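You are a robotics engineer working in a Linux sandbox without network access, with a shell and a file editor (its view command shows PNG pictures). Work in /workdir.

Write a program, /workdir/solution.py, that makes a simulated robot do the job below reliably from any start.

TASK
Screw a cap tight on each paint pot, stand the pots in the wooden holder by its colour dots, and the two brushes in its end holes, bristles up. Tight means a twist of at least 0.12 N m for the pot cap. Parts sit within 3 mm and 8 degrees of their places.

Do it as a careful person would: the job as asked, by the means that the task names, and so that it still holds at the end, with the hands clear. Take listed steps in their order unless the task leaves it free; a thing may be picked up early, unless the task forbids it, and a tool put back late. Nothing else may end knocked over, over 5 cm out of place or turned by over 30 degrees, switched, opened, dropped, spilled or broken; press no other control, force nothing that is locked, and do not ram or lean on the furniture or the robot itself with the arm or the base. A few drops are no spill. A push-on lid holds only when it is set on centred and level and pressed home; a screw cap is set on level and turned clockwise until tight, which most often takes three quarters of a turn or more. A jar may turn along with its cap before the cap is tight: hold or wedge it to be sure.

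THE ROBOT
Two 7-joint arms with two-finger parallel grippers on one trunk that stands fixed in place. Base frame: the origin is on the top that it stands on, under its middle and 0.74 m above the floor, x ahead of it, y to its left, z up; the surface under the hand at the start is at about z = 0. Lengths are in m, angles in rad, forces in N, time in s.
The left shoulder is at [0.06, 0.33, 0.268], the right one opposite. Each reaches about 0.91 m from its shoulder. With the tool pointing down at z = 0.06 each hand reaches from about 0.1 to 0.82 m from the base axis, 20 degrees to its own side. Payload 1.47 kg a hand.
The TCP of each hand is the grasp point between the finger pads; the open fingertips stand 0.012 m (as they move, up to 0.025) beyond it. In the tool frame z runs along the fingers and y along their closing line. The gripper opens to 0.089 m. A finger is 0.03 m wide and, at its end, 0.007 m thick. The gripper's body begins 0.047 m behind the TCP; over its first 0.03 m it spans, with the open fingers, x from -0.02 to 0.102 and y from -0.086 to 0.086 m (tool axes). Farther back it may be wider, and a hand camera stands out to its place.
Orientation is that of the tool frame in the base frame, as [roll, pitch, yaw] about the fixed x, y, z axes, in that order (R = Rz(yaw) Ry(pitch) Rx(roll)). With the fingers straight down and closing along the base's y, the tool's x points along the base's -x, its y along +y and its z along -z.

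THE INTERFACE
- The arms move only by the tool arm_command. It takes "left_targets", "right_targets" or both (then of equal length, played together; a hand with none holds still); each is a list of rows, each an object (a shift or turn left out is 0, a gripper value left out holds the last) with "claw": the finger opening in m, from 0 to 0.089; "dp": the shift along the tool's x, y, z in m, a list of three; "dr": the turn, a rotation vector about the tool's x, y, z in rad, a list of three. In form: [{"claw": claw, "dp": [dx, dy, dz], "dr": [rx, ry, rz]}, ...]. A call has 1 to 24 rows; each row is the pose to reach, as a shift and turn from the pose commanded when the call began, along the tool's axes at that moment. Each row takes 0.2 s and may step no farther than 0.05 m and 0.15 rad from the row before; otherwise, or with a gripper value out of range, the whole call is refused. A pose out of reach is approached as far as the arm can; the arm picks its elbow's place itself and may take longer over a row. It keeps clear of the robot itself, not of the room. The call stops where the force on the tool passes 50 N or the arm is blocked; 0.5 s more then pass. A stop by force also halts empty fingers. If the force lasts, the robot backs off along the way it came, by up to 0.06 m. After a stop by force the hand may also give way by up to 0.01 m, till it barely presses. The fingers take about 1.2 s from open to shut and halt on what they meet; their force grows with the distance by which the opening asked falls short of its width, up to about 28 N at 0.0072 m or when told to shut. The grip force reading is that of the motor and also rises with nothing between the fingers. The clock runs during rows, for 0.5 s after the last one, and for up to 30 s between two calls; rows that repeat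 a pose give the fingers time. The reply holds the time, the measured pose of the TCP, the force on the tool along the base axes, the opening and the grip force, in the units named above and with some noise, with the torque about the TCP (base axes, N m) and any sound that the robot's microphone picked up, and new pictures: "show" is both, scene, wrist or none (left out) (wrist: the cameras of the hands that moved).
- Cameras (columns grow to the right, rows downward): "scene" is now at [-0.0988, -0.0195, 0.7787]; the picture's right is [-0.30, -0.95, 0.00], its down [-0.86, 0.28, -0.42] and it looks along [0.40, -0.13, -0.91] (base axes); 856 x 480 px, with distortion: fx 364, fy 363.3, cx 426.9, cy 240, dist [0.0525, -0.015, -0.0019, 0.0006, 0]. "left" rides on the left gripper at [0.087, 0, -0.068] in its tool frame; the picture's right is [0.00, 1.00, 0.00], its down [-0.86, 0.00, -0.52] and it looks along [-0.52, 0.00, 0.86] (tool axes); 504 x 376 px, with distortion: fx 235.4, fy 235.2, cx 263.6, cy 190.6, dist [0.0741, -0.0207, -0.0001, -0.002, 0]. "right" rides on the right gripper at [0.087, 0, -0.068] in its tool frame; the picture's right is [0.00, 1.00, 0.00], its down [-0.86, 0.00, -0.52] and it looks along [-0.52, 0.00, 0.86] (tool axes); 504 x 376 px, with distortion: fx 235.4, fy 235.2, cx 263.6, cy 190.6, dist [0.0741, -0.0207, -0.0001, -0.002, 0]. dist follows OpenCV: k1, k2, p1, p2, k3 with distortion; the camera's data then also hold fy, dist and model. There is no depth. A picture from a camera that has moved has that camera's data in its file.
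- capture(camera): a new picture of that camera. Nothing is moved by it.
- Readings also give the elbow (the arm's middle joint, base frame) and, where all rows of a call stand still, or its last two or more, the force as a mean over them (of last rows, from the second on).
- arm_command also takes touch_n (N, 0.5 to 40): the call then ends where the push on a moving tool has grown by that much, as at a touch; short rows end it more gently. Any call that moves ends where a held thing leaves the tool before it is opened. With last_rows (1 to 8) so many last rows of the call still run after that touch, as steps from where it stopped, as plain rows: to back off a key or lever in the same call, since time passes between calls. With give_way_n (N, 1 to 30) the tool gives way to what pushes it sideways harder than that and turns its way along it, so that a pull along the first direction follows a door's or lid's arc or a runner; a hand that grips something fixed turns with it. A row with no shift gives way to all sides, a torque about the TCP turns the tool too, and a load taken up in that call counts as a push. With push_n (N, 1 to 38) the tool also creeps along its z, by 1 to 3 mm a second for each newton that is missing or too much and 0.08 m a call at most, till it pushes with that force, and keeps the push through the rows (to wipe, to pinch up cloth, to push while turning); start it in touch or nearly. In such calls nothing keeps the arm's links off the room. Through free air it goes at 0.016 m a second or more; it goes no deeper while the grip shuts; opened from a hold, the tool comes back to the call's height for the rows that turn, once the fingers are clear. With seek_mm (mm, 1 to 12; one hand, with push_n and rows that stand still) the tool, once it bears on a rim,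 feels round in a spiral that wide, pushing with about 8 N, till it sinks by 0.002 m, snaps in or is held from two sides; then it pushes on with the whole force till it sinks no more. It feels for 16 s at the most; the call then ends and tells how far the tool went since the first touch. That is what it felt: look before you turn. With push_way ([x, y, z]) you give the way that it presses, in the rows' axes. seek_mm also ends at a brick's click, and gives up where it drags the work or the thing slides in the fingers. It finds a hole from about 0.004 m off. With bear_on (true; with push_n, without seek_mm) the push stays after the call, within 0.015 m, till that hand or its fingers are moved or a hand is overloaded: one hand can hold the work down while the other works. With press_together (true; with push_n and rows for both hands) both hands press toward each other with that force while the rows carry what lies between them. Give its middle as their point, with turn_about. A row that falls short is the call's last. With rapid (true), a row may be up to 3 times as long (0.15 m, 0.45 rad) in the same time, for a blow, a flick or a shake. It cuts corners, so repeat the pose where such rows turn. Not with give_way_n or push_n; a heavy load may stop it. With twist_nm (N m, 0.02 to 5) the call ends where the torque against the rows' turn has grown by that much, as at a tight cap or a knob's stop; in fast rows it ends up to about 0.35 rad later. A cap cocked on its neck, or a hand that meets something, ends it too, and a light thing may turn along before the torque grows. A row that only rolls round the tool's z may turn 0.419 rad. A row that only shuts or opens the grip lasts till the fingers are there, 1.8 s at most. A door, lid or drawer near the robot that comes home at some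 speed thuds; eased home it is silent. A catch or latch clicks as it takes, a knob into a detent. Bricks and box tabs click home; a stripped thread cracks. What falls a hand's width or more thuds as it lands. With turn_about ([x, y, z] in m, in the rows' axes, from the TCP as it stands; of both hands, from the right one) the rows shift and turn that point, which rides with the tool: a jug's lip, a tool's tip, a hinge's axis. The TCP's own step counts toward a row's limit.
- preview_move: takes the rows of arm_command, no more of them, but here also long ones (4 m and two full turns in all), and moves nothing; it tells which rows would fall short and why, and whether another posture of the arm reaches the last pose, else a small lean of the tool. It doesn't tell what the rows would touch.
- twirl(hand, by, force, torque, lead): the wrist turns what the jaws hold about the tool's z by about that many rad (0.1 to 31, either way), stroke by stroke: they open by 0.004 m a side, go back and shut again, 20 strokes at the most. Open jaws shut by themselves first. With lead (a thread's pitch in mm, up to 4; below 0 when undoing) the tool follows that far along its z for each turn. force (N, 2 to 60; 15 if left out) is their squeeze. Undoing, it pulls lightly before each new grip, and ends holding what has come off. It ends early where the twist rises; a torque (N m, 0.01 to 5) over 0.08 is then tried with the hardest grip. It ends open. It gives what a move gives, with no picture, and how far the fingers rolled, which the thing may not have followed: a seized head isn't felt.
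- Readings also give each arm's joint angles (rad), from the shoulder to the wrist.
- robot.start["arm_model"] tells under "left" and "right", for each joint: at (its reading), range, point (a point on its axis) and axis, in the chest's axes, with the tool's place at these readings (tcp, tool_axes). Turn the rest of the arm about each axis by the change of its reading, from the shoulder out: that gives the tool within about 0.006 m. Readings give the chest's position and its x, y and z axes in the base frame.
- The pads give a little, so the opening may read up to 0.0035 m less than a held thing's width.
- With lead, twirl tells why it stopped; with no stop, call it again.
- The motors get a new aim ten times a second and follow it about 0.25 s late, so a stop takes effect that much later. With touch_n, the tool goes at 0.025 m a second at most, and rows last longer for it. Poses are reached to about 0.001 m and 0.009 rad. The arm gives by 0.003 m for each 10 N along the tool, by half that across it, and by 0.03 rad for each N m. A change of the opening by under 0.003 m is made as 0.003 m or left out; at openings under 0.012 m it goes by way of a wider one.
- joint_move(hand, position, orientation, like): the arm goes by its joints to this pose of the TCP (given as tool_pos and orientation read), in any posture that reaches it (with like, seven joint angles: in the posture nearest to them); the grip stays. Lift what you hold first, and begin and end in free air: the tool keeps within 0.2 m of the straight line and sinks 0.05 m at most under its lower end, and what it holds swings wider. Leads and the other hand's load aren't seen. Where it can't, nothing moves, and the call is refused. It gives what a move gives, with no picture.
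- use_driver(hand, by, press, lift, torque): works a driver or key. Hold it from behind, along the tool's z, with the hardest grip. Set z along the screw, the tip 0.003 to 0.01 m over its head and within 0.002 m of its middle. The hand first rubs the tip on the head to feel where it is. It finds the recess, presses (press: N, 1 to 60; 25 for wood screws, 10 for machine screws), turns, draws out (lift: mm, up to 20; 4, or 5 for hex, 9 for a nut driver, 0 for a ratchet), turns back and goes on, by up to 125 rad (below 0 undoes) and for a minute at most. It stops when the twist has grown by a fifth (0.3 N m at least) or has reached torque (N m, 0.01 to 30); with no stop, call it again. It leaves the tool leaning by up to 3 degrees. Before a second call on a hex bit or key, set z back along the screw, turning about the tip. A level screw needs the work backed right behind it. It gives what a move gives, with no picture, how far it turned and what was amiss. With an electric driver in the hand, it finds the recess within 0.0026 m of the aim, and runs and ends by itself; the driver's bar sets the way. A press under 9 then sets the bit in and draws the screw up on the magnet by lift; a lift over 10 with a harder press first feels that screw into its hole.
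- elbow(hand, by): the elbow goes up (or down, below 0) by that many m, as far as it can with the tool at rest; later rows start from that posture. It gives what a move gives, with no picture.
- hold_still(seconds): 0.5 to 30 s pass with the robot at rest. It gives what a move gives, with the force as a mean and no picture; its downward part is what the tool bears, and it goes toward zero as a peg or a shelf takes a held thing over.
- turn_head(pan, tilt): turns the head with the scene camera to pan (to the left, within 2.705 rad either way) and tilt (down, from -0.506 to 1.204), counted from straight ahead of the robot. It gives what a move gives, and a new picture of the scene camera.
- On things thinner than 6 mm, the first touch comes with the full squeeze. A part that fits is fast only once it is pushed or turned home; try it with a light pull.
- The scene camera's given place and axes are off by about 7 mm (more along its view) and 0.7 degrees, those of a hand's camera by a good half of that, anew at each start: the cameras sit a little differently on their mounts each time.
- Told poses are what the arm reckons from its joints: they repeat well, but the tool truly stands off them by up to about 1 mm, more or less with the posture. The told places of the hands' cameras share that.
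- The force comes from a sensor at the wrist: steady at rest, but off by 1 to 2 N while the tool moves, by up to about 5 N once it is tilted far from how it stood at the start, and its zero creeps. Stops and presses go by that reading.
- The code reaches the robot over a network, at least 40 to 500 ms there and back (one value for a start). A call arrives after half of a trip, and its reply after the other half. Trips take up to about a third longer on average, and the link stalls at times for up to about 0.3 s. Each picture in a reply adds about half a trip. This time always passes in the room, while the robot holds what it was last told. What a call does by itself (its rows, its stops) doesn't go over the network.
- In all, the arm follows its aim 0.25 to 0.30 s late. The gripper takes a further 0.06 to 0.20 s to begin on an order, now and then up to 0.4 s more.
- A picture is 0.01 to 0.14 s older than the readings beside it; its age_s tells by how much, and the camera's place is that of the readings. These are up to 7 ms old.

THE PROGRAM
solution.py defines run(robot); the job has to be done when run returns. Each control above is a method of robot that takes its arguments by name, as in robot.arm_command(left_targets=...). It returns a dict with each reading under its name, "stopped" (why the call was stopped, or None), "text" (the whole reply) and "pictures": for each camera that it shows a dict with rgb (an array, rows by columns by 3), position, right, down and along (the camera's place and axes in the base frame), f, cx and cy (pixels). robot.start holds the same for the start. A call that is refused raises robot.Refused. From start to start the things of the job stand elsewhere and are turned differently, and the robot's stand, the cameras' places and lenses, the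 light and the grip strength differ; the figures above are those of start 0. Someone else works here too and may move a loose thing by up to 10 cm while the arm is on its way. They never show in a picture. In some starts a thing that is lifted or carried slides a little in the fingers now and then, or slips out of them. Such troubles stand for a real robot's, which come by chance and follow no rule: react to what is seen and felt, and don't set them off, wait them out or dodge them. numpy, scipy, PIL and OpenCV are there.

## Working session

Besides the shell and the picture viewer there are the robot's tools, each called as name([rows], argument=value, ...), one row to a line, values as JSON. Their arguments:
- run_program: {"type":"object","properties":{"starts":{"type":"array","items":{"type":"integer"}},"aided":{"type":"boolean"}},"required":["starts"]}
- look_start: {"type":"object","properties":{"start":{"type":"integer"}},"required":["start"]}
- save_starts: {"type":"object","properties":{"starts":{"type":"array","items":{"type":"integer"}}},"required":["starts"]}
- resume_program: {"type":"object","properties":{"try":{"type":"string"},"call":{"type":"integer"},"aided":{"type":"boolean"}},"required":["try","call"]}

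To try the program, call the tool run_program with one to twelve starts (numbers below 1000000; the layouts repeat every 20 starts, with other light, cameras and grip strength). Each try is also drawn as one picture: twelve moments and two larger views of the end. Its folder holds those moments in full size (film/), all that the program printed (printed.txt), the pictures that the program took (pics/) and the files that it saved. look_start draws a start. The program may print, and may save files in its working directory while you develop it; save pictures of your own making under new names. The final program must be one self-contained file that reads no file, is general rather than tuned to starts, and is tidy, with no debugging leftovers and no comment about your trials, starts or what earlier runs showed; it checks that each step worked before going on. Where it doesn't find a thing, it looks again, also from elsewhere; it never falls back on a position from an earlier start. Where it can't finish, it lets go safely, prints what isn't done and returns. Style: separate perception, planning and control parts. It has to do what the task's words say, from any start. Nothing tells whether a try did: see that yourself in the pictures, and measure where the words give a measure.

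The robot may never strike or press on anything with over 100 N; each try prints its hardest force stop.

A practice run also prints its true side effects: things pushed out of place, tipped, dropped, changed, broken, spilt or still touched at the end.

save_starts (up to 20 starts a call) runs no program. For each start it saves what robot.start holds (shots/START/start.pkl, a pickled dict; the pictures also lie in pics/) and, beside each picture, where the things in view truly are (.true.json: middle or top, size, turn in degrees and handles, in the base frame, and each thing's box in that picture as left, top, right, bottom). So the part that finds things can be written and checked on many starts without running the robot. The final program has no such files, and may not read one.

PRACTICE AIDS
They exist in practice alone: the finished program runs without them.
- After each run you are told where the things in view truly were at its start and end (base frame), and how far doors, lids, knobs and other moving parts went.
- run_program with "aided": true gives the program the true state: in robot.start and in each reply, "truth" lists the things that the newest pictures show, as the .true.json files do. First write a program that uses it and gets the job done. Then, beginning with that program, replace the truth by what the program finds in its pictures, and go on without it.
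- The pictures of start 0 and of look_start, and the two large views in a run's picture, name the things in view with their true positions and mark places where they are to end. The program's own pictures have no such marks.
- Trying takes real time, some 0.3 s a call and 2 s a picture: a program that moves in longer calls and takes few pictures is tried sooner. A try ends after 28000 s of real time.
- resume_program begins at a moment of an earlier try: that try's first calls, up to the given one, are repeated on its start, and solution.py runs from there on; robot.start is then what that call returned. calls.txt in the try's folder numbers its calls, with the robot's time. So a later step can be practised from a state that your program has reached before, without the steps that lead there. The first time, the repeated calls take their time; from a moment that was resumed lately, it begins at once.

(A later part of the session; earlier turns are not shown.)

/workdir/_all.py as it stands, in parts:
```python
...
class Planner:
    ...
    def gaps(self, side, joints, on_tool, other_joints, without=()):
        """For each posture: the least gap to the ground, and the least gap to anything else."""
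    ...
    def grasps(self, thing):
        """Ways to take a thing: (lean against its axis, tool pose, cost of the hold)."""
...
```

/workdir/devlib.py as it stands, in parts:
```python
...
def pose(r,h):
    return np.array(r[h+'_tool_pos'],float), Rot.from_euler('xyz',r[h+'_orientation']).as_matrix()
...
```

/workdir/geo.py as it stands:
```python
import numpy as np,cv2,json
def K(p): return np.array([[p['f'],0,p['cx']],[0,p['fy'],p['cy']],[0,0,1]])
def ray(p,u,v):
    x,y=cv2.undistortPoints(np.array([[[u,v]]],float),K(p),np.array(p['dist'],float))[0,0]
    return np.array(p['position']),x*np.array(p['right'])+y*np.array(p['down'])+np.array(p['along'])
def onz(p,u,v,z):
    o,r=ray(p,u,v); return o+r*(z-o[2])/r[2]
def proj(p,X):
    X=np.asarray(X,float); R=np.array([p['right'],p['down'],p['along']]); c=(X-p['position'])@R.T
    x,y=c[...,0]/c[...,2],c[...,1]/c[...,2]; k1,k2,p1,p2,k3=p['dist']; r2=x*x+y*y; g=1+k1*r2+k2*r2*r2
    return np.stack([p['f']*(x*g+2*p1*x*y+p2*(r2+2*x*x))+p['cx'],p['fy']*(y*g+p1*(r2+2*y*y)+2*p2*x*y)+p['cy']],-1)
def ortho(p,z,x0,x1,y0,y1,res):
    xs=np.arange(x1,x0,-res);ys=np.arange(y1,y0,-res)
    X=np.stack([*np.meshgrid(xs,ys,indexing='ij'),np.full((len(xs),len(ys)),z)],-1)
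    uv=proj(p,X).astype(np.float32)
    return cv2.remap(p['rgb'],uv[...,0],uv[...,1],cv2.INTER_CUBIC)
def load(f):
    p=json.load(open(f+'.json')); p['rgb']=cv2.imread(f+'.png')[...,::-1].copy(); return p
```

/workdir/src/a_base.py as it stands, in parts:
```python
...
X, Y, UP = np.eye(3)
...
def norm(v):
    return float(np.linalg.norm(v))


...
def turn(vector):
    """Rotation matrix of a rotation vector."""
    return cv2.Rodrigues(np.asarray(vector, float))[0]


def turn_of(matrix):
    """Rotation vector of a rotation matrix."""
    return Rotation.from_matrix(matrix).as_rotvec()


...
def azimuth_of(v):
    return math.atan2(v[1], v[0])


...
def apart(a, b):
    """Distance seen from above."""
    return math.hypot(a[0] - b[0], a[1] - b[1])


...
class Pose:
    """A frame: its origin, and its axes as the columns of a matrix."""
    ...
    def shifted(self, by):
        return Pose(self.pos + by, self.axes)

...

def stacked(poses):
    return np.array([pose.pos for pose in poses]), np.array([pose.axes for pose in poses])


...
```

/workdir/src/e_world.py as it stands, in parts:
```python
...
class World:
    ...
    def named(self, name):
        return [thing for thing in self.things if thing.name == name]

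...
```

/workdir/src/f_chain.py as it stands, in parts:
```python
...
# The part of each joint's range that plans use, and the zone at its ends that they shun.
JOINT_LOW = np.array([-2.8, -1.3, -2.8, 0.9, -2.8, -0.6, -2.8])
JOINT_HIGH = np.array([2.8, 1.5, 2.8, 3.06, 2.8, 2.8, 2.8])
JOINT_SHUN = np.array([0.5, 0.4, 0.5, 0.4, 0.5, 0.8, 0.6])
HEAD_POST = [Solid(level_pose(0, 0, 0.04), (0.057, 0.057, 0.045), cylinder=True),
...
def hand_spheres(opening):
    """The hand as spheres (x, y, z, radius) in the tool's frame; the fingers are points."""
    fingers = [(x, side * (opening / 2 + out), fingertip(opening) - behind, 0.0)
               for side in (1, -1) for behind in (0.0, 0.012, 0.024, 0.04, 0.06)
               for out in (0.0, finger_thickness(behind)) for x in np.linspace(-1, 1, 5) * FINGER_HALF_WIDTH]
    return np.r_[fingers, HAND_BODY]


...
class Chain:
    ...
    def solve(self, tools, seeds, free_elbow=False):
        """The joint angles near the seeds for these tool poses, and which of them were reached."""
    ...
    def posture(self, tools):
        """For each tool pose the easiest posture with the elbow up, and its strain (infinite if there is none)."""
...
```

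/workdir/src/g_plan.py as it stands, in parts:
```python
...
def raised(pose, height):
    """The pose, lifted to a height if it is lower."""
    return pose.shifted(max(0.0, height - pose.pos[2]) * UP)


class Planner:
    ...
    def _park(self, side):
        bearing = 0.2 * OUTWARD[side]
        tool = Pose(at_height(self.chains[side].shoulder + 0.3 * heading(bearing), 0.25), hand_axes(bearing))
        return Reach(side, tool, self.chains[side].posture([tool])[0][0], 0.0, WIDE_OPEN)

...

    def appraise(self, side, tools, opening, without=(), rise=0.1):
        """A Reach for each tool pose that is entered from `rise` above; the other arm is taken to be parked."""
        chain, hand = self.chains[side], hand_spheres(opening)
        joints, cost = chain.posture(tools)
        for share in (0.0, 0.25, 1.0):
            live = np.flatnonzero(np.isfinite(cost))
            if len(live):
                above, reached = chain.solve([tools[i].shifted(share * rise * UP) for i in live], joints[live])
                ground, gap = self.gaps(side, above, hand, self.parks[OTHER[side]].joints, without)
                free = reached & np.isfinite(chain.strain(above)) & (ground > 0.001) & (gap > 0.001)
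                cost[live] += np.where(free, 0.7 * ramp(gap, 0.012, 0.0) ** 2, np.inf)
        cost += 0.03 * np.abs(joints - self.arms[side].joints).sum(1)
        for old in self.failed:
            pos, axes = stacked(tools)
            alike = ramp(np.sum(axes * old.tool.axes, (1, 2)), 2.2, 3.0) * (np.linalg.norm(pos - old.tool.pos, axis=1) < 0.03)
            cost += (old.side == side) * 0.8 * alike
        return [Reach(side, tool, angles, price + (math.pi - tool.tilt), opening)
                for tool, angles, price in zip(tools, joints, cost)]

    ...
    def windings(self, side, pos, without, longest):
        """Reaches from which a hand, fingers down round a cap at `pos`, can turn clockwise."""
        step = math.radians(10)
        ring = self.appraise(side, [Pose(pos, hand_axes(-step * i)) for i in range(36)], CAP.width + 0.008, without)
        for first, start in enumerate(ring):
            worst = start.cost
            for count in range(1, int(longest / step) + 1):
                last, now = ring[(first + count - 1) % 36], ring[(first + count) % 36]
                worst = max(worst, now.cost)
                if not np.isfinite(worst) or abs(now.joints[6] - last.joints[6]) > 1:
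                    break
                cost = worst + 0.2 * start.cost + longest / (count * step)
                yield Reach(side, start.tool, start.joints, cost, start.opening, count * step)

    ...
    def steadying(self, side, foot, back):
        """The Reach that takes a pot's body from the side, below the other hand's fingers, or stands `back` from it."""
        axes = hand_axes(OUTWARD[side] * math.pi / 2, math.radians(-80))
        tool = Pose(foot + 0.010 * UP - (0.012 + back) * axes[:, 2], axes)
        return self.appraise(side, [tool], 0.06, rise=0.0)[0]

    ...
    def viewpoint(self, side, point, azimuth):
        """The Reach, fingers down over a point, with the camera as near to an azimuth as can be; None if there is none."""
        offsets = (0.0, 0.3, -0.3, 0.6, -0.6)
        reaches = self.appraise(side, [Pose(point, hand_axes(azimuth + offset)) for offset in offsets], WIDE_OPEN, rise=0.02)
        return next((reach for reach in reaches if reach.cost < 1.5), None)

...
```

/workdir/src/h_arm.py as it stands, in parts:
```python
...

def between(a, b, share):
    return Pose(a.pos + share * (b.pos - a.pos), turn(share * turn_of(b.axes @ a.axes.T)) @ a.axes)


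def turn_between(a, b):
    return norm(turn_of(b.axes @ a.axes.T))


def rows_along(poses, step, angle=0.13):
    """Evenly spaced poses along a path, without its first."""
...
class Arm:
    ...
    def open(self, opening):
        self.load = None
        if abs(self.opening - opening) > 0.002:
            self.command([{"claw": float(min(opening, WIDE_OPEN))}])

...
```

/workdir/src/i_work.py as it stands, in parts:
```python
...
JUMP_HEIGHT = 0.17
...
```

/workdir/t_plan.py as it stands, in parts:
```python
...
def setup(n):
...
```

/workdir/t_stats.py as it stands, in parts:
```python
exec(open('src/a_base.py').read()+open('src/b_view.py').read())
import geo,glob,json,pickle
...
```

```bash
cd /workdir && cat src/i_work.py src/j_job.py; cat per.py t_plan.py
```

```text
SAFE_TIPS = 0.075           # fingertips at this height clear any pot
JUMP_HEIGHT = 0.17
TIGHT_TWIST = 0.25          # N m, twice what the task asks for


class Worker:
    """The skills. Each one checks what it did, and raises Setback if that is not as it should be."""

    def __init__(self, robot):
        self.rig = Rig(robot)
        self.arms = self.rig.arms
        self.world = World()
        self.planner = Planner(robot.start, self.world, self.arms)
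        self.calibrated = False

    # ----- getting about

    def travel(self, reach, rise=0.0):
        """Brings an arm to a Reach, or to a place above it. Big changes of posture go by the joints."""
        arm, goal = self.arms[reach.side], reach.tool.shifted(rise * UP)
        far = np.abs(arm.joints - reach.joints).max() > 0.7
        by_joints = (far and not arm.load) or angle_between(arm.tool.z, goal.z) > 0.8
        swing_poses, joints = self.planner.route(arm.side, goal, reach.joints, JUMP_HEIGHT * by_joints)
        if by_joints:
            if arm.aim.pos[2] < swing_poses[0].pos[2] - 0.003:
                arm.move(swing_poses[0])
            arm.jump(swing_poses[-1], joints)
            if goal.pos[2] < arm.aim.pos[2] - 0.003:
                arm.move(goal)
        else:
            arm.move(*[arm.corrected(pose) for pose in (*swing_poses, goal)])

    def park(self, side):
        park = self.planner.parks[side]
        if norm(self.arms[side].tool.pos - park.tool.pos) > 0.01 or turn_between(self.arms[side].tool, park.tool) > 0.1:
            self.travel(park)

    def employ(self, reach, rise=0.0):
        """Parks the other arm and brings this one, empty, to a Reach or above it."""
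        self.park(OTHER[reach.side])
        try:
            self.travel(reach, rise)
        except Setback:
            self.park(reach.side)
            self.travel(reach, rise)
        return self.arms[reach.side]

    # ----- looking

    def survey(self):
        """Looks at the whole kit, with the scene camera and from several sides with the hands' cameras."""
        world = self.world
        for side in self.arms:
            self.park(side)
        scene = self.rig.look() if self.calibrated else self._find_kit()
        views = {side: self._tour(side, self._holder_stops(side)) for side in self.arms}
        if not self.calibrated:
            scene, views = self._calibrate(scene, views)
        views = [*views["left"], *views["right"]]
        holder = Holder.find(views, world.mat, world.holder.paints)
        if holder is None or holder.refit(views, 0.002) < 0.35:
            raise Setback("the holder was not found")
        world.holder = holder
        world.take_stock(views + [scene])
        for side in self.arms:
            if world.missing():
                views += self._tour(side, self._outer_stops(side))
                world.take_stock(views + [scene])

    def _find_kit(self):
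        for gaze in (None, (0.0, 1.1), (-0.5, 1.0), (0.5, 1.0)):
            if gaze:
                self.rig.call("turn_head", pan=gaze[0], tilt=gaze[1])
            scene = self.rig.look()
            mat = Mat.find([scene])
            holder = mat and Holder.find([scene], mat)
            if holder:
                self.world.mat, self.world.holder = mat, holder
                return scene
        raise Setback("the mat with the holder was not found")

    def _holder_stops(self, side):
        middle = self.world.holder.pose.pos + 0.05 * OUTWARD[side] * Y
        bearing = azimuth_of(middle - self.planner.chains[side].shoulder)
        heights = (0.21, 0.21, 0.21, 0.21) if self.calibrated else (0.21, 0.15, 0.21, 0.15)
        return [(at_height(middle, height), bearing - OUTWARD[side] * offset)
                for height, offset in zip(heights, (-2.0, -0.7, 0.7, 2.0))]

    def _outer_stops(self, side):
        stops = ((-0.2, 0.08, 0.0), (-0.14, 0.22, 0.0), (0.0, 0.27, 1.6), (-0.02, 0.2, -1.6))
        return [(at_height(self.world.mat.pose.place(np.array([x, OUTWARD[side] * y, 0.0])), 0.24), OUTWARD[side] * azimuth)
                for x, y, azimuth in stops]

    def _tour(self, side, stops):
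        views = []
        for point, azimuth in stops:
            reach = self.planner.viewpoint(side, point, azimuth)
            if reach:
                views.append(self.employ(reach).look())
        return views

    def _calibrate(self, scene, views):
        """Finds how the three cameras sit on their mounts; returns the pictures corrected for it."""
        world, rough = self.world, self.world.holder
        for side, arm in self.arms.items():
            holder = len(views[side]) > 2 and Holder.find(views[side], world.mat)
            mount = hand_camera_mount(views[side], holder) if holder else None
            if mount is None:
                raise Setback(f"the {side} hand's camera could not be set against the holder")
            arm.mount, views[side] = mount, [view.remounted(mount) for view in views[side]]
        close = [*views["left"], *views["right"]]
        mat, holder = Mat.find(close), Holder.find(close, world.mat)
        if not (mat and holder):
            raise Setback("the mat with the holder was not found")
        world.mat, world.holder = mat, holder
        self.rig.scene_mount = scene_camera_mount(scene, [mat, holder], rough.pose.pos - holder.pose.pos)
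        self.calibrated = True
        return scene.remounted(self.rig.scene_mount), views

    def check_load(self, arm):
        """Measures anew how a thing sits in the fingers; returns the picture."""
        view, load = arm.look(), arm.load
        grip = grip_in_view(view, load.thing.shape, load.grip)
        if grip is None:
            raise Setback(f"the {load.thing} is not seen in the fingers")
        load.grip, load.thing.pose = grip, view.tool @ grip
        return view

    # ----- taking and placing

    def take(self, thing, plan):
        """Shuts a hand on a thing, after a close look; `plan` gives the Reach for the thing as it is known."""
        reach = plan()
        for _ in range(4):
            self.planner.failed.append(reach)
            tips = reach.tool.place(hand_spheres(reach.opening)[:, :3])[:, 2].min()
            rise = max(SAFE_TIPS, thing.pose.pos[2] + thing.shape.reach_down(-thing.pose.z) + 0.02) - tips
            arm = self.employ(reach, rise)
            arm.open(reach.opening)
            self.world.track(arm.look(), thing)
            last, reach = self.planner.failed.pop(), plan()
            if (reach.side == last.side and abs(reach.opening - last.opening) < 0.001
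                    and apart(reach.tool.pos, last.tool.pos) < 0.012 and turn_between(reach.tool, last.tool) < 0.3):
                break
        else:
            raise Setback(f"the {thing} does not stay put")
        self.planner.failed.append(reach)
        goal = arm.corrected(reach.tool)
        arm.move(Pose(at_height(goal.pos, arm.aim.pos[2] - 0.008), goal.axes))
        if not arm.move(goal, step=0.01, touch_n=3.0) and arm.tool.pos[2] > reach.tool.pos[2] + 0.002:
            raise Setback(f"the fingers met something on the way to the {thing}")
        arm.clasp(thing.shape)
        self.planner.failed.pop()
        return arm, reach

    def lift(self, arm, thing, origin):
        """Lifts what the fingers hold and makes sure that it came along."""
        grip = arm.tool.inverse() @ thing.pose
        arm.load = Load(thing, grip.shifted(-(grip.pos + thing.shape.held.mean() * grip.z)[1] * Y), origin)
        self.world.things.remove(thing)
        arm.move(arm.aim.shifted(0.04 * UP), step=0.02)
        self.check_load(arm)

    def place(self, arm, seat):
        """Stands the thing in a hand on a seat and lets go of it."""
        thing = arm.load.thing
        reach = cheapest(self.planner.placings(arm.side, thing.shape, arm.load.grip, seat), f"set down the {thing}")
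        self.planner.failed.append(reach)
        self.travel(reach, seat.depth + 0.022)
        self.line_up(arm, seat)
        if not any(self.lower(arm, seat) for _ in range(3)) and not self.feel_in(arm, seat):
            raise Setback(f"the {thing} does not go home")
        self.planner.failed.pop()
        thing.pose = seat.pose_for(thing.shape)
        self.let_go(arm, reach.opening)

    def seated_tool(self, arm, seat):
        """The tool pose at which the thing in the hand stands on the seat."""
        held = arm.tool @ arm.load.grip
        level = arm.tool.turned(swing(held.z, UP), held.pos)
        return level.shifted(seat.pose_for(arm.load.thing.shape).pos - held.pos)

    def line_up(self, arm, seat):
        """Brings the thing just over the seat's rim, by pictures that show both."""
        for _ in range(4):
            view = self.check_load(arm)
            if seat.host is not self.world.mat:
                self.world.track(view, seat.host, [arm.load.thing.solid])
            goal = self.seated_tool(arm, seat).shifted((seat.depth + 0.004) * UP)
            if apart(goal.pos, arm.tool.pos) < 0.002 and abs(goal.pos[2] - arm.tool.pos[2]) < 0.003:
                return
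            arm.move(arm.corrected(raised(goal, arm.tool.pos[2] - 0.012)), arm.corrected(goal), step=0.01)

    def lower(self, arm, seat):
        """Lowers the thing until it bears; if it is not home then, raises it and lines it up again."""
        goal = self.seated_tool(arm, seat)
        way = [arm.corrected(goal.shifted(height * UP)) for height in (seat.depth + 0.002, -0.006)]
        touched = not arm.move(*way, step=0.003, touch_n=4.0)
        if touched and arm.tool.pos[2] < goal.pos[2] + (0.003 if seat.depth else 0.006):
            return True
        arm.move(arm.corrected(goal.shifted((seat.depth + 0.004) * UP)))
        self.line_up(arm, seat)
        return False

    def feel_in(self, arm, seat):
        """Finds a hole in the holder by touch."""
        if seat.host is not self.world.holder:
            return False
        goal = self.seated_tool(arm, seat)
        if not arm.move(arm.corrected(goal), step=0.003, touch_n=2.0):
            arm.command([{}, {}], push_n=6.0, seek_mm=4.0, push_way=(-arm.tool.axes[2]).tolist())
            arm.aim = arm.tool
        return arm.tool.pos[2] < goal.pos[2] + 0.003

    def let_go(self, arm, opening):
        """Opens the fingers and draws them back."""
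        if arm.load:
            self.world.things.append(arm.load.thing)
        arm.open(opening)
        back = arm.aim.shifted(-0.03 * arm.aim.z)
        arm.move(back, back.shifted(0.02 * UP), step=0.02)

    def put_back(self, arm):
        """Sets the thing in a hand down where it was taken."""
        load = arm.load
        self.travel(load.origin, 0.03)
        arm.move(arm.corrected(load.origin.tool.shifted(-0.008 * UP)), step=0.004, touch_n=3.0)
        load.thing.pose = arm.tool @ load.grip
        self.let_go(arm, load.origin.opening)

    def move_thing(self, thing, seat):
        """Takes a thing to a seat; by way of a free place on the mat if no one hand can do it in one go."""
        try:
            self.planner.transfer(thing, seat)
        except Setback:
            self._carry(thing, self.planner.free_seat())
        self._carry(thing, seat)

    def _carry(self, thing, seat):
        arm, reach = self.take(thing, lambda: self.planner.transfer(thing, seat))
        self.lift(arm, thing, reach)
        self.place(arm, seat)

    # ----- screwing

    def screw_tight(self, pot):
        """Runs a pot's cap down where the pot stands, then tightens it while the other hand holds the pot."""
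        arm, reach = self.take(pot, lambda: self.planner.screwing(pot))
        self.run_down(arm, reach)
        pot.restage(Stage.SCREWED)
        self.lift(arm, pot, Reach(arm.side, arm.tool, arm.joints, 0.0, reach.opening))
        turner = self.planner.vise(arm.side, pot, arm.load.grip)
        self.travel(turner)
        self.check_load(arm)
        helper = self.arms[OTHER[arm.side]]
        helper.open(0.06)
        self.travel(self.planner.steadying(helper.side, pot.foot, 0.11))
        standoff = helper.aim
        try:
            self.check_load(arm)
            if not helper.move(helper.corrected(self.planner.steadying(helper.side, pot.foot, 0.0).tool), step=0.01, touch_n=4.0):
                raise Setback(f"the second hand met something on the way to the {pot}")
            helper.clasp(POTS[pot.name, Stage.OPEN])
            self.tighten(arm, helper, turner)
        finally:
            helper.open(0.06)
            helper.move(standoff)
        self.check_load(arm)
        self.park(helper.side)
        self.put_back(arm)

    def stroke(self, start, sweep, step):
        """Poses that turn the hand clockwise and follow the thread."""
        return [start.turned(-angle * UP).shifted(-angle * THREAD_LEAD * UP)
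                for angle in np.linspace(0, sweep, math.ceil(sweep / step) + 1)]

    def take_again(self, arm, start, opening):
        """Lets go of a cap, turns back to the start of a stroke, and takes the cap again."""
        load, aim = arm.load, arm.aim
        arm.open(opening)
        angle = (azimuth_of(start.axes[:, 0]) - azimuth_of(aim.axes[:, 0]) + 0.1) % math.tau - 0.1
        arm.follow([aim.turned(part * UP) for part in np.linspace(0, angle, math.ceil(abs(angle) / 0.35) + 1)[1:]])
        arm.clasp(CAP)
        arm.load = load

    def run_down(self, arm, reach):
        """Turns a cap until it sinks no more. Pressing on it keeps the pot from turning along."""
        start, turned, sunk = arm.aim, 0.0, 0.0
        while True:
            top = arm.tool.pos[2]
            arm.follow(self.stroke(start.shifted(-(sunk + 0.004) * UP), reach.sweep, 0.14), twist_nm=0.25)
            drop = top - arm.tool.pos[2]
            turned, sunk = turned + reach.sweep, sunk + drop
            arm.move(Pose(start.pos - sunk * UP, arm.aim.axes))
            if sunk > 0.004 or turned > 12 or (sunk > 0.002 and drop < 0.4 * THREAD_LEAD * reach.sweep):
                return
            self.take_again(arm, start, reach.opening)

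    def tighten(self, arm, helper, reach):
        """Turns a cap in small steps until both wrists feel the twist."""
        start, rest = arm.aim, arm.twist - helper.twist
        for _ in range(40):
            twist = (arm.twist - helper.twist - rest) / 2
            if twist >= TIGHT_TWIST:
                return
            if turn_between(start, arm.aim) > reach.sweep - 0.1:
                self.take_again(arm, start, reach.opening)
                continue
            sweep = min(0.06 + (TIGHT_TWIST - twist) * 0.9, reach.sweep - turn_between(start, arm.aim))
            arm.follow(self.stroke(arm.aim, sweep, 0.06)[1:])
        raise Setback("the cap does not come tight")

    # ----- after a setback

    def clear_hands(self):
        """Puts down what a hand still holds and draws both hands back."""
        for arm in sorted(self.arms.values(), key=lambda arm: arm.load is None):
            if arm.load and arm.opening > 0.004:
                self.put_back(arm)
            elif arm.tool.pos[2] < 0.12 or arm.load:
                self.let_go_of_nothing(arm)

    def let_go_of_nothing(self, arm):
        arm.open(max(arm.opening + 0.008, 0.03))
        arm.move(arm.aim.shifted(0.03 * UP))


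class Job:
    """Works through the task's steps in their order, and starts from a fresh survey after any setback."""

    TRIES = 6

    def __init__(self, robot):
        self.worker = Worker(robot)
        self.world = self.worker.world
        self.tight = set()       # paints whose cap was felt to be tight
        self.setbacks = Counter()

    def run(self):
        while self.setbacks["look at the kit"] < self.TRIES and sum(self.setbacks.values()) < 6 * self.TRIES:
            step = "look at the kit"
            try:
                self.worker.clear_hands()
                self.worker.survey()
                self.tight &= {pot.name for pot in self.world.things if pot.stage}
                if self.next_step() is None:
                    break
                while (todo := self.next_step()) is not None:
                    step, action = todo
                    self.setbacks[step] += 1
                    print(step)
                    action()
            except Setback as setback:
                print(f"setback while trying to {step}: {setback}")
                self.setbacks[step] += step == "look at the kit"
        self.finish()

    def steps(self):
        """What is left to do, in order, as (name, action); the action is None while a thing for it is missing."""
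        world = self.world
        pots = {paint: next(iter(world.named(paint)), None) for paint in world.holder.paints}
        for paint, pot in pots.items():
            if not pot or pot.stage == Stage.OPEN:
                yield f"cap the {paint} pot", pot and world.named("cap") and partial(self.cap, pot)
            if paint not in self.tight:
                yield f"tighten the {paint} pot", pot and pot.stage and partial(self.tighten, pot)
        for (paint, pot), socket in zip(pots.items(), SOCKETS):
            seat = Seat.in_holder(world.holder, socket)
            if not (pot and seat.holds(pot)):
                yield f"stand the {paint} pot in the holder", pot and paint in self.tight and partial(self.stand, pot, seat)
        seats = [Seat.in_holder(world.holder, hole) for hole in END_HOLES]
        loose = [brush for brush in world.named("brush") if not any(seat.holds(brush) for seat in seats)]
        for end, seat in zip(("first", "second"), seats):
            if not any(seat.holds(brush) for brush in world.named("brush")):
                brush = min(loose, key=lambda brush: norm(brush.pose.pos - seat.pose_for(BRUSH).pos), default=None)
                yield f"stand a brush in the {end} end hole", brush and partial(self.stand, brush, seat)

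    def next_step(self):
        return next(((name, action) for name, action in self.steps() if action and self.setbacks[name] < self.TRIES), None)

    def cap(self, pot):
        caps = self.world.named("cap")
        pots = [other for other in self.world.things if other.stage == Stage.OPEN]
        distances = np.array([[norm(cap.pose.pos - other.pose.pos) for cap in caps] for other in pots])
        pairs = dict(zip(*linear_sum_assignment(distances ** 2)))
        cap = caps[pairs.get(pots.index(pot), distances[pots.index(pot)].argmin())]
        self.worker.move_thing(cap, Seat.on_pot(pot))
        self.world.things.remove(cap)
        pot.restage(Stage.CAPPED)

    def tighten(self, pot):
        self.worker.screw_tight(pot)
        self.tight.add(pot.name)

    def stand(self, thing, seat):
        self.worker.move_thing(thing, seat)

    def finish(self):
        try:
            self.worker.clear_hands()
            for side in OUTWARD:
                self.worker.park(side)
        except Setback as setback:
            print(f"the hands could not be parked: {setback}")
        left = [name for name, _ in self.steps()] if self.world.holder else ["the whole job"]
        print("not done: " + "; ".join(left) if left else "all done")


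def run(robot):
    Job(robot).run()
"""dev helpers: load the source parts and pictures"""
import glob,json,pickle,re,time,os,sys
exec(compile(''.join(open(f).read() for f in sorted(glob.glob('/workdir/src/[a-z]_*.py'))),'/workdir/_all.py','exec'))
open('/workdir/_all.py','w').write(''.join(open(f).read() for f in sorted(glob.glob('/workdir/src/[a-z]_*.py'))))
import geo
from mont import mont
np.set_printoptions(precision=2,suppress=True,linewidth=200)
TRUTH=pickle.load(open('/workdir/truth20.pkl','rb'))
def tool_of(p):
    A=np.array([p['right'],p['down'],p['along']]); C=np.array([[0,1,0],[-0.8555,0,-0.5178],[-0.5178,0,0.8555]])
    R=A.T@C; return Pose(np.array(p['position'])-R@[0.087,0,-0.068],R)
def load(stem,mount=np.zeros(6),w=0.0888):
    p=geo.load(stem); return View(p,mount,None if 'scene' in stem else tool_of(p),w)
def draw(view,items,S=3,box=None):
    im=cv2.resize(np.clip(view.rgb*1.25,0,255).astype(np.uint8)[...,::-1],None,fx=S,fy=S,interpolation=cv2.INTER_CUBIC); allp=[]
    for f,pose in items:
        o=f(pose.local(view.pos)); P=pose.place(o.points); px=view.project(P); sh=view.shows(P); allp.append(px)
        for q,h in zip(px,sh): cv2.circle(im,(int((q[0]+0.5)*S),int((q[1]+0.5)*S)),1 if S>2 else 0,(0,255,0) if h else (0,0,255),-1)
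    if box:
        c=np.concatenate(allp); c=((c.min(0)+c.max(0))/2*S).astype(int); x=int(np.clip(c[0]-box//2,0,im.shape[1]-box)); y=int(np.clip(c[1]-box//2,0,im.shape[0]-box)); im=im[y:y+box,x:x+box]
    return im
from per import *
class FA:
    def __init__(s,q,tool): s.joints=q; s.tool=tool; s.opening=0.05; s.load=None
def setup(n):
    st=pickle.load(open(f'shots/{n}/start.pkl','rb')); T=TRUTH[n]
    b=[x for x in T if 'brush' in x['name']]; H=np.mean([x['centre'] for x in b],0)-[0.001,0,0]
    w=World(); w.mat=Mat(level_pose(H[0]+0.105,H[1],MAT_TOP),0.064); w.holder=Holder(level_pose(H[0],H[1],HOLDER_TOP),list(PAINTS))
    pots=sorted([x for x in T if x['name']=='paint pot'],key=lambda x:-x['centre'][1])
    for p,x in zip(['orange','brown','pink','yellow','blue','red'],pots): w.things.append(Thing(p,level_pose(*x['centre']),Stage.OPEN))
    for x in T:
        if 'cap' in x['name']:
            t=math.radians(x['tilt']); c=np.array(x['centre'])
            if t>0:
                e=H[0]-0.16; d=(0.009/math.sin(t)); c=np.array([e,c[1],0.009])+(0.017-d)*np.array([math.cos(t),0,math.sin(t)])+0.0065*np.array([-math.sin(t),0,math.cos(t)])
            else: c[2]=0.0065+0.009*(c[2]>0.01)
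            w.things.append(Thing('cap',Pose.along(c,np.array([-math.sin(t),0,math.cos(t)]))))
        if 'brush' in x['name']:
            w.things.append(Thing('brush',Pose.along(np.array([*x['centre'][:2],0.0246]),X)))
            w.rests+=[Solid(level_pose(x['centre'][0]-0.071+a,x['centre'][1],0.013),(0.004,0.014,0.013)) for a in (0.012,0.095)]
    arms={s:FA(np.zeros(7),None) for s in OUTWARD}; P=Planner(st,w,arms)
    for s in arms: arms[s].joints=P.parks[s].joints; arms[s].tool=P.parks[s].tool
    return w,P,arms
def desc(r):
    return f"{r.side[0]} az{math.degrees(azimuth_of(r.tool.axes[:,0])):.0f} tilt{180-math.degrees(r.tool.tilt):.0f} c{r.cost:.2f} o{r.opening*1e3:.0f}"
def goto(P,arms,r,rise,low):
    a=arms[r.side]; g=r.tool.shifted(rise*UP)
    try: ps,q=P.route(r.side,g,r.joints,low); h='h%.2f'%ps[-1].pos[2]
    except Setback: h='NOPATH'
    a.joints=P.chains[r.side].solve([g],[r.joints])[0][0]; a.tool=g; return h
def home(P,arms):
    for s in arms: arms[s].joints=P.parks[s].joints; arms[s].tool=P.parks[s].tool; arms[s].load=None
def xfer(w,P,arms,th,seat,relay=True):
    home(P,arms); t=time.time(); pre=f"  {th} {th.pose.pos[:2]*1e3} t{math.degrees(th.pose.tilt):.0f}"
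    try: r=P.transfer(th,seat)
    except Setback:
        print(pre,'NO DIRECT'); fs=P.free_seat()
        if not relay or th.name=='brush': return
        xfer(w,P,arms,th,fs,False); return xfer(w,P,arms,th,seat,False)
    h1=goto(P,arms,r,0.06,0.17); grip=r.tool.inverse()@th.pose; w.things.remove(th); a=arms[r.side]; a.load=Load(th,grip,r); a.opening=th.shape.width
    pl=cheapest(P.placings(r.side,th.shape,grip,seat),'x'); h2=goto(P,arms,pl,seat.depth+0.022,0.17*(th.name=='brush'))
    th.pose=seat.pose_for(th.shape); w.things.append(th)
    print(pre,desc(r),h1,'g',grip.pos*1e3,'->',desc(pl),h2,pl.joints if th.name=='brush' else '','%.1fs'%(time.time()-t))
if __name__=='__main__':
  np.set_printoptions(precision=1)
  for n in map(int,sys.argv[1:]):
    w,P,arms=setup(n); print('layout',n)
    for paint in PAINTS:
        pot=w.named(paint)[0]; caps=w.named('cap'); pots=[o for o in w.things if o.stage==Stage.OPEN]
        D=np.array([[norm(c.pose.pos-o.pose.pos) for c in caps] for o in pots]); cap=caps[dict(zip(*linear_sum_assignment(D**2)))[pots.index(pot)]]
        xfer(w,P,arms,cap,Seat.on_pot(pot)); w.things.remove(cap); pot.restage(Stage.CAPPED); home(P,arms)
        r=P.screwing(pot); h=goto(P,arms,r,0.04,0.17); pot.restage(Stage.SCREWED); grip=r.tool.inverse()@pot.pose
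        w.things.remove(pot); arms[r.side].load=Load(pot,grip,r); v=P.vise(r.side,pot,grip); h2=goto(P,arms,v,0,0); foot=v.tool.place(grip.pos)-pot.shape.length/2*UP
        sr=P.steadying(OTHER[r.side],foot,0.11); h3=goto(P,arms,sr,0,0.17); w.things.append(pot)
        print('     screw',desc(r),'sweep %.1f'%r.sweep,h,'vise',desc(v),'%.1f'%v.sweep,h2,desc(sr),sr.joints,h3)
    for paint,s in zip(PAINTS,SOCKETS): xfer(w,P,arms,w.named(paint)[0],Seat.in_holder(w.holder,s))
    for b,hh in zip(sorted(w.named('brush'),key=lambda b:-b.pose.pos[1]),END_HOLES): xfer(w,P,arms,b,Seat.in_holder(w.holder,hh))
```

```bash
cd /workdir && python3 - <<'E'
import re
def sub(f,a,b,n=1):
    s=open(f).read(); assert a in s,(f,a); open(f,'w').write(s.replace(a,b,n))
sub('src/f_chain.py',"JOINT_LOW = np.array([-2.8, -1.3, -2.8, 0.9, -2.8, -0.6, -2.8])\nJOINT_HIGH = np.array([2.8, 1.5, 2.8, 3.06, 2.8, 2.8, 2.8])\nJOINT_SHUN = np.array([0.5, 0.4, 0.5, 0.4, 0.5, 0.8, 0.6])",
"JOINT_LOW = np.array([-2.8, -1.3, -2.8, 0.9, -2.8, -0.6, -2.95])\nJOINT_HIGH = np.array([2.8, 1.5, 2.8, 3.06, 2.8, 2.8, 2.95])\nJOINT_SHUN = np.array([0.5, 0.4, 0.5, 0.4, 0.5, 0.8, 0.7])\nWRIST_ROLL = 2.7            # how far the last joint may go in a stroke of screwing\nJUMP_HEIGHT = 0.17          # moves by the joints begin and end at least this high")
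sub('src/i_work.py',"JUMP_HEIGHT = 0.17\n","")
sub('src/g_plan.py','''    def appraise(self, side, tools, opening, without=(), rise=0.1):
        """A Reach for each tool pose that is entered from `rise` above; the other arm is taken to be parked."""
        chain, hand = self.chains[side], hand_spheres(opening)
        joints, cost = chain.posture(tools)
        for share in (0.0, 0.25, 1.0):
            live = np.flatnonzero(np.isfinite(cost))
            if len(live):
                above, reached = chain.solve([tools[i].shifted(share * rise * UP) for i in live], joints[live])
''','''    def appraise(self, side, tools, opening, without=()):
        """A Reach for each tool pose, which is entered from above; the other arm is taken to be parked."""
        chain, hand = self.chains[side], hand_spheres(opening)
        joints, cost = chain.posture(tools)
        for share in (0.0, 0.2, 0.55, 1.0):
            live = np.flatnonzero(np.isfinite(cost))
            if len(live):
                poses = [between(tools[i], raised(tools[i], JUMP_HEIGHT), share) for i in live]
                above, reached = chain.solve(poses, joints[live])
''')
sub('src/g_plan.py',"0.06, rise=0.0)[0]","0.06)[0]")
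sub('src/g_plan.py',"WIDE_OPEN, rise=0.02)","WIDE_OPEN)")
sub('src/g_plan.py',"if not np.isfinite(worst) or abs(now.joints[6] - last.joints[6]) > 1:","if not np.isfinite(worst) or max(abs(now.joints[6]), abs(last.joints[6])) > WRIST_ROLL:")
s=open('src/h_arm.py').read()
blk='''def between(a, b, share):
    return Pose(a.pos + share * (b.pos - a.pos), turn(share * turn_of(b.axes @ a.axes.T)) @ a.axes)


def turn_between(a, b):
    return norm(turn_of(b.axes @ a.axes.T))


'''
assert blk in s; open('src/h_arm.py','w').write(s.replace(blk,''))
sub('src/a_base.py',"def stacked(poses):",blk+"def stacked(poses):")
sub('src/g_plan.py',"poses = [between(tools[i], raised(tools[i], JUMP_HEIGHT), share) for i in live]","poses = [tools[i].shifted(share * max(0.0, JUMP_HEIGHT - tools[i].pos[2]) * UP) for i in live]")
E
(timeout 500 python3 t_plan.py 0 1 2 3 4 5 6 7 8 9 > /tmp/p1.txt 2>&1 &) ; timeout 500 python3 t_plan.py 10 11 12 13 14 15 16 17 18 19 > /tmp/p2.txt 2>&1; sleep 20; head -24 /tmp/p1.txt | cut -c1-200; cat /tmp/p1.txt /tmp/p2.txt | grep -E "layout|NO|Error|Setback|brush" | cut -c1-200 | head -90
```

```text
layout 0
  cap [ 159. -193.] t0 l az15 tilt0 c0.97 o52 h0.17 g [ 0.   0.  19.9] -> l az45 tilt0 c0.03 o46 h0.10  1.4s
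     screw r az120 tilt0 c1.18 o42 sweep 3.1 h0.17 vise r az-180 tilt0 c1.10 o42 1.6 h0.22 l az90 tilt80 c2.36 o60 [ 0.2 -0.4  0.   3.   1.6  1.3  0.5] h0.19
  cap [100.  38.] t0 r az45 tilt30 c2.49 o52 h0.17 g [ 8.   0.  22.9] -> r az45 tilt30 c0.61 o46 h0.11  0.6s
     screw l az50 tilt0 c1.20 o42 sweep 3.1 h0.17 vise l az70 tilt0 c1.10 o42 1.6 h0.22 r az-90 tilt80 c2.36 o60 [ 0.2 -0.4  0.   3.   1.6  1.3  0.5] h0.19
  cap [ 179. -282.] t0 l az60 tilt30 c2.72 o52 h0.17 g [ 8.   0.  22.9] -> l az90 tilt30 c0.60 o46 h0.11  0.7s
     screw r az90 tilt0 c1.19 o42 sweep 3.1 h0.17 vise r az-180 tilt0 c1.11 o42 1.6 h0.22 l az90 tilt80 c2.36 o60 [ 0.2 -0.4  0.   3.   1.6  1.3  0.5] h0.19
  cap [ 156. -115.] t0 l az-75 tilt0 c0.63 o52 h0.17 g [ 0.   0.  19.9] -> l az-45 tilt0 c0.04 o46 h0.10  1.4s
     screw r az120 tilt0 c1.19 o42 sweep 3.1 h0.17 vise r az-180 tilt0 c1.09 o42 1.6 h0.22 l az90 tilt80 c2.36 o60 [ 0.2 -0.4  0.   3.   1.6  1.3  0.5] h0.19
  cap [ 239. -240.] t0 l az-15 tilt0 c0.74 o52 h0.17 g [ 0.   0.  19.9] -> l az0 tilt0 c0.03 o46 h0.10  1.2s
     screw r az110 tilt0 c1.17 o42 sweep 3.1 h0.17 vise r az-180 tilt0 c1.10 o42 1.6 h0.22 l az90 tilt80 c2.36 o60 [ 0.2 -0.4  0.   3.   1.6  1.3  0.5] h0.19
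  cap [214. -23.] t0 l az-60 tilt0 c0.61 o52 h0.17 g [ 0.   0.  19.9] -> l az-45 tilt0 c0.03 o46 h0.10  1.5s
     screw r az130 tilt0 c1.20 o42 sweep 3.1 h0.17 vise r az-180 tilt0 c1.09 o42 1.6 h0.22 l az90 tilt80 c2.36 o60 [ 0.2 -0.4  0.   3.   1.6  1.3  0.5] h0.19
  yellow pot [ 409. -159.] t0 r az30 tilt0 c0.15 o52 h0.17 g [ 0.   0.  32.1] -> r az60 tilt0 c0.03 o46 h0.14  2.2s
  orange pot [406.  54.] t0 l az-60 tilt0 c0.19 o52 h0.17 g [ 0.   0.  32.1] -> l az-75 tilt0 c0.03 o46 h0.14  1.8s
  red pot [ 395. -312.] t0 r az30 tilt0 c0.20 o52 h0.17 g [ 0.   0.  32.1] -> r az75 tilt0 c0.05 o46 h0.11  1.3s
  pink pot [409. -91.] t0 l az-60 tilt0 c0.22 o52 h0.17 g [ 0.   0.  32.1] -> l az-75 tilt0 c0.02 o46 h0.14  1.9s
  blue pot [ 409. -228.] t0 l az-60 tilt0 c0.25 o52 h0.17 g [ 0.   0.  32.1] -> l az-75 tilt0 c0.04 o46 h0.11  1.7s
  brown pot [389.  -9.] t0 l az-75 tilt0 c0.25 o52 h0.17 g [ 0.   0.  32.1] -> l az-105 tilt0 c0.05 o46 h0.14  1.9s
  brush [308. 110.] t90 r az0 tilt25 c2.50 o30 h0.17 g [ 6.5  0.  14.9] -> r az-60 tilt65 c1.62 o24 h0.17 [ 1.3  0.8  0.   1.6 -0.7  1.7  2.6] 0.6s
  brush [ 308. -360.] t90 r az0 tilt25 c2.78 o30 h0.17 g [ 6.5  0.  14.9] -> r az105 tilt65 c2.04 o24 h0.17 [-0.5  0.2  0.   2.5  0.7  1.4 -2.8] 0.4s
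layout 1
  cap [ 273. -111.] t0 l az-90 tilt0 c0.66 o52 h0.17 g [ 0.   0.  19.9] -> l az-75 tilt0 c0.04 o46 h0.10  1.7s
     screw r az70 tilt0 c1.31 o42 sweep 3.1 h0.17 vise r az140 tilt0 c1.10 o42 1.6 h0.22 l az90 tilt80 c2.35 o60 [ 0.2 -0.4  0.   3.   1.6  1.3  0.5] h0.19
layout 0
  brush [308. 110.] t90 r az0 tilt25 c2.50 o30 h0.17 g [ 6.5  0.  14.9] -> r az-60 tilt65 c1.62 o24 h0.17 [ 1.3  0.8  0.   1.6 -0.7  1.7  2.6] 0.6s
  brush [ 308. -360.] t90 r az0 tilt25 c2.78 o30 h0.17 g [ 6.5  0.  14.9] -> r az105 tilt65 c2.04 o24 h0.17 [-0.5  0.2  0.   2.5  0.7  1.4 -2.8] 0.4s
layout 1
  cap [ 206. -270.] t0 l az-120 tilt15 c1.81 o52 h0.17 g [-8.   0.  21.4] -> l az-90 tilt15 c0.32 o46 NOPATH  1.2s
  brush [358. 160.] t90 r az0 tilt25 c2.33 o30 h0.17 g [ 6.5  0.  14.9] -> r az-45 tilt65 c1.44 o24 h0.26 [ 1.3  0.8  0.   1.6 -0.9  1.6  2.5] 1.0s
  brush [ 358. -310.] t90 r az0 tilt25 c2.63 o30 h0.17 g [ 6.5  0.  14.9] -> r az105 tilt65 c1.88 o24 h0.17 [-0.3  0.3  0.   2.4  0.9  1.4 -2.8] 0.4s
layout 2
  brush [358. 210.] t90 l az0 tilt25 c2.56 o30 h0.17 g [ 6.5  0.  14.9] -> l az-120 tilt65 c1.77 o24 h0.17 [ 0.   0.4  0.   2.3  0.9  1.4 -2.7] 0.6s
  brush [ 358. -260.] t90 l az-7 tilt29 c2.58 o30 h0.17 g [ 6.5  0.  18.9] -> l az-135 tilt65 c1.49 o24 h0.17 [ 0.6  0.8  0.   1.7  1.2  1.3 -2.4] 0.6s
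layout 3
  brush [308. 210.] t90 r az0 tilt25 c2.55 o30 h0.17 g [ 6.5  0.  14.9] -> r az120 tilt65 c1.63 o24 h0.17 [ 0.7  0.4  0.   2.2  1.5  1.1 -2.6] 0.6s
  brush [ 308. -260.] t90 l az-7 tilt29 c2.65 o30 h0.17 g [ 6.5  0.  18.9] -> l az-135 tilt65 c1.54 o24 h0.17 [ 0.7  0.7  0.   1.8  1.2  1.3 -2.5] 1.4s
layout 4
  brush [358. 210.] t90 l az0 tilt25 c2.56 o30 h0.17 g [ 6.5  0.  14.9] -> l az-120 tilt65 c1.77 o24 h0.17 [ 0.   0.4  0.   2.3  0.9  1.4 -2.7] 0.6s
  brush [ 358. -260.] t90 l az-7 tilt29 c2.58 o30 h0.17 g [ 6.5  0.  18.9] -> l az-135 tilt65 c1.49 o24 h0.17 [ 0.6  0.8  0.   1.7  1.2  1.3 -2.4] 0.6s
layout 5
  brush [358. 210.] t90 l az0 tilt25 c2.56 o30 h0.17 g [ 6.5  0.  14.9] -> l az-120 tilt65 c1.77 o24 h0.17 [ 0.   0.4  0.   2.3  0.9  1.4 -2.7] 0.6s
  brush [ 358. -260.] t90 l az-7 tilt29 c2.58 o30 h0.17 g [ 6.5  0.  18.9] -> l az-135 tilt65 c1.49 o24 h0.17 [ 0.6  0.8  0.   1.7  1.2  1.3 -2.4] 0.7s
layout 6
  brush [358. 210.] t90 l az0 tilt25 c2.56 o30 h0.17 g [ 6.5  0.  14.9] -> l az-120 tilt65 c1.77 o24 h0.17 [ 0.   0.4  0.   2.3  0.9  1.4 -2.7] 0.8s
  brush [ 358. -260.] t90 l az-7 tilt29 c2.58 o30 h0.17 g [ 6.5  0.  18.9] -> l az-135 tilt65 c1.49 o24 h0.17 [ 0.6  0.8  0.   1.7  1.2  1.3 -2.4] 0.8s
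layout 7
  cap [ 137.1 -270. ] t21 NO DIRECT
  cap [ 137.1 -270. ] t21 NO DIRECT
  cap [ 137.1 -270. ] t21 NO DIRECT
  brush [308. 110.] t90 r az0 tilt25 c2.50 o30 h0.17 g [ 6.5  0.  14.9] -> r az-60 tilt65 c1.62 o24 h0.17 [ 1.3  0.8  0.   1.6 -0.7  1.7  2.6] 0.6s
  brush [ 308. -360.] t90 r az0 tilt25 c2.78 o30 h0.17 g [ 6.5  0.  14.9] -> r az105 tilt65 c2.04 o24 h0.17 [-0.5  0.2  0.   2.5  0.7  1.4 -2.8] 0.5s
layout 8
  brush [308. 260.] t90 r az7 tilt29 c2.65 o30 h0.17 g [ 6.5  0.  18.9] -> r az135 tilt65 c1.54 o24 h0.17 [ 0.7  0.6  0.   1.8  1.2  1.3 -2.5] 1.4s
  brush [ 308. -210.] t90 l az0 tilt25 c2.54 o30 h0.17 g [ 6.5  0.  14.9] -> l az-120 tilt65 c1.62 o24 h0.17 [ 0.7  0.4  0.   2.2  1.5  1.1 -2.6] 0.7s
layout 9
  brush [358. 160.] t90 r az0 tilt25 c2.33 o30 h0.17 g [ 6.5  0.  14.9] -> r az-45 tilt65 c1.45 o24 h0.26 [ 1.3  0.8  0.   1.6 -0.9  1.6  2.5] 1.2s
  brush [ 358. -310.] t90 r az0 tilt25 c2.63 o30 h0.17 g [ 6.5  0.  14.9] -> r az105 tilt65 c1.88 o24 h0.17 [-0.3  0.3  0.   2.4  0.9  1.4 -2.8] 0.4s
layout 10
  brush [358. 210.] t90 l az0 tilt25 c2.56 o30 h0.17 g [ 6.5  0.  14.9] -> l az-120 tilt65 c1.77 o24 h0.17 [ 0.   0.4  0.   2.3  0.9  1.4 -2.7] 0.6s
  brush [ 358. -260.] t90 l az-7 tilt29 c2.58 o30 h0.17 g [ 6.5  0.  18.9] -> l az-135 tilt65 c1.49 o24 h0.17 [ 0.6  0.8  0.   1.7  1.2  1.3 -2.4] 0.6s
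layout 11
  brush [358. 160.] t90 r az0 tilt25 c2.33 o30 h0.17 g [ 6.5  0.  14.9] -> r az-45 tilt65 c1.45 o24 h0.26 [ 1.3  0.8  0.   1.6 -0.9  1.6  2.5] 1.1s
  brush [ 358. -310.] t90 r az0 tilt25 c2.63 o30 h0.17 g [ 6.5  0.  14.9] -> r az105 tilt65 c1.88 o24 h0.17 [-0.3  0.3  0.   2.4  0.9  1.4 -2.8] 0.4s
layout 12
  brush [358. 110.] t90 r az0 tilt25 c2.39 o30 h0.17 g [ 6.5  0.  14.9] -> r az-45 tilt65 c1.52 o24 h0.17 [ 1.3  0.6  0.   1.8 -0.9  1.5  2.6] 0.6s
  brush [ 358. -360.] t90 r az0 tilt25 c2.66 o30 h0.17 g [ 6.5  0.  14.9] -> r az105 tilt65 c1.91 o24 h0.17 [-0.4  0.3  0.   2.4  0.8  1.4 -2.8] 0.4s
layout 13
  brush [358. 210.] t90 l az0 tilt25 c2.56 o30 h0.17 g [ 6.5  0.  14.9] -> l az-120 tilt65 c1.77 o24 h0.17 [ 0.   0.4  0.   2.3  0.9  1.4 -2.7] 0.6s
  brush [ 358. -260.] t90 l az-7 tilt29 c2.58 o30 h0.17 g [ 6.5  0.  18.9] -> l az-135 tilt65 c1.49 o24 h0.17 [ 0.6  0.8  0.   1.7  1.2  1.3 -2.4] 0.6s
layout 14
  brush [358. 210.] t90 l az0 tilt25 c2.56 o30 h0.17 g [ 6.5  0.  14.9] -> l az-120 tilt65 c1.77 o24 h0.17 [ 0.   0.4  0.   2.3  0.9  1.4 -2.7] 0.6s
  brush [ 358. -260.] t90 l az-7 tilt29 c2.58 o30 h0.17 g [ 6.5  0.  18.9] -> l az-135 tilt65 c1.50 o24 h0.17 [ 0.6  0.8  0.   1.7  1.2  1.3 -2.4] 0.6s
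layout 15
  brush [358. 210.] t90 l az0 tilt25 c2.56 o30 h0.17 g [ 6.5  0.  14.9] -> l az-120 tilt65 c1.77 o24 h0.17 [ 0.   0.4  0.   2.3  0.9  1.4 -2.7] 0.6s
  brush [ 358. -260.] t90 l az-7 tilt29 c2.58 o30 h0.17 g [ 6.5  0.  18.9] -> l az-135 tilt65 c1.49 o24 h0.17 [ 0.6  0.8  0.   1.7  1.2  1.3 -2.4] 0.7s
layout 16
  brush [308. 210.] t90 r az0 tilt25 c2.55 o30 h0.17 g [ 6.5  0.  14.9] -> r az120 tilt65 c1.62 o24 h0.17 [ 0.7  0.4  0.   2.2  1.5  1.1 -2.6] 0.8s
  brush [ 308. -260.] t90 l az-7 tilt29 c2.65 o30 h0.17 g [ 6.5  0.  18.9] -> l az-135 tilt65 c1.54 o24 h0.17 [ 0.7  0.6  0.   1.8  1.2  1.3 -2.5] 1.5s
layout 17
  brush [308. 210.] t90 r az0 tilt25 c2.55 o30 h0.17 g [ 6.5  0.  14.9] -> r az120 tilt65 c1.62 o24 h0.17 [ 0.7  0.4  0.   2.2  1.5  1.1 -2.6] 0.6s
  brush [ 308. -260.] t90 l az-7 tilt29 c2.65 o30 h0.17 g [ 6.5  0.  18.9] -> l az-135 tilt65 c1.54 o24 h0.17 [ 0.7  0.6  0.   1.8  1.2  1.3 -2.5] 1.4s
layout 18
  cap [ 206. -245.] t0 l az-15 tilt0 c0.82 o52 h0.17 g [ 0.   0.  19.9] -> l az0 tilt0 c0.12 o46 NOPATH  1.4s
  brush [308. 160.] t90 r az0 tilt25 c2.59 o30 h0.17 g [ 6.5  0.  14.9] -> r az120 tilt65 c1.68 o24 h0.17 [ 0.5  0.4  0.   2.3  1.4  1.2 -2.6] 0.7s
  brush [ 308. -310.] t90 r az0 tilt25 c2.75 o30 h0.17 g [ 6.5  0.  14.9] -> r az105 tilt65 c2.00 o24 h0.17 [-0.3  0.2  0.   2.6  0.9  1.4 -2.8] 0.4s
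layout 19
  brush [308. 160.] t90 r az0 tilt25 c2.59 o30 h0.17 g [ 6.5  0.  14.9] -> r az120 tilt65 c1.68 o24 h0.17 [ 0.5  0.4  0.   2.3  1.4  1.2 -2.6] 0.6s
  brush [ 308. -310.] t90 r az0 tilt25 c2.75 o30 h0.17 g [ 6.5  0.  14.9] -> r az105 tilt65 c2.00 o24 h0.17 [-0.3  0.2  0.   2.6  0.9  1.4 -2.8] 0.4s
```

```bash
cd /workdir && cat > t_dbg.py <<'E'
from t_plan import *
w,P,arms=setup(7)
cap=min(w.named('cap'),key=lambda c:apart(c.pose.pos,(0.137,-0.27)))
print([ (t.name,t.pose.pos*1e3) for t in w.things if apart(t.pose.pos,cap.pose.pos)<0.12])
G=list(P.grasps(cap)); print(len(G))
for side in arms:
    tools=[g[1] for g in G]; q,c=P.chains[side].posture(tools)
    gr,gap=P.gaps(side,q,hand_spheres(0.052),P.parks[OTHER[side]].joints,[cap])
    ap=P.appraise(side,tools,0.052,[cap])
    for g,qq,cc,a,b,r in zip(G,q,c,gr,gap,ap):
        if np.isfinite(cc) and b>-0.012: print(side,'lean %.0f az %.0f tilt %.0f'%(np.degrees(g[0]),np.degrees(azimuth_of(g[1].axes[:,0])),180-np.degrees(g[1].tilt)),qq,'%.2f gr %.3f gap %.3f %.2f'%(cc,a,b,r.cost))
E
python3 t_dbg.py 2>&1 | head -50 | cut -c1-200
```

```text
[('cap', array([ 137.1 , -211.  ,   12.16])), ('cap', array([ 201. , -232. ,   15.5])), ('cap', array([ 137.1 , -270.  ,   12.16]))]
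51
left lean -30 az 26 tilt 15 [1.42 0.57 0.   1.92 0.32 0.42 1.62] 0.02 gr 0.004 gap 0.001 inf
left lean -45 az -0 tilt 24 [1.31 0.78 0.   1.5  0.48 1.02 1.03] 0.02 gr 0.005 gap -0.003 inf
left lean -45 az 23 tilt 28 [1.37 0.58 0.   1.91 0.9  0.51 1.05] 0.04 gr 0.004 gap 0.005 inf
left lean 60 az 180 tilt 39 [ 1.22  0.9   0.    1.35  0.67  1.24 -2.26] 0.03 gr 0.004 gap -0.001 inf
```

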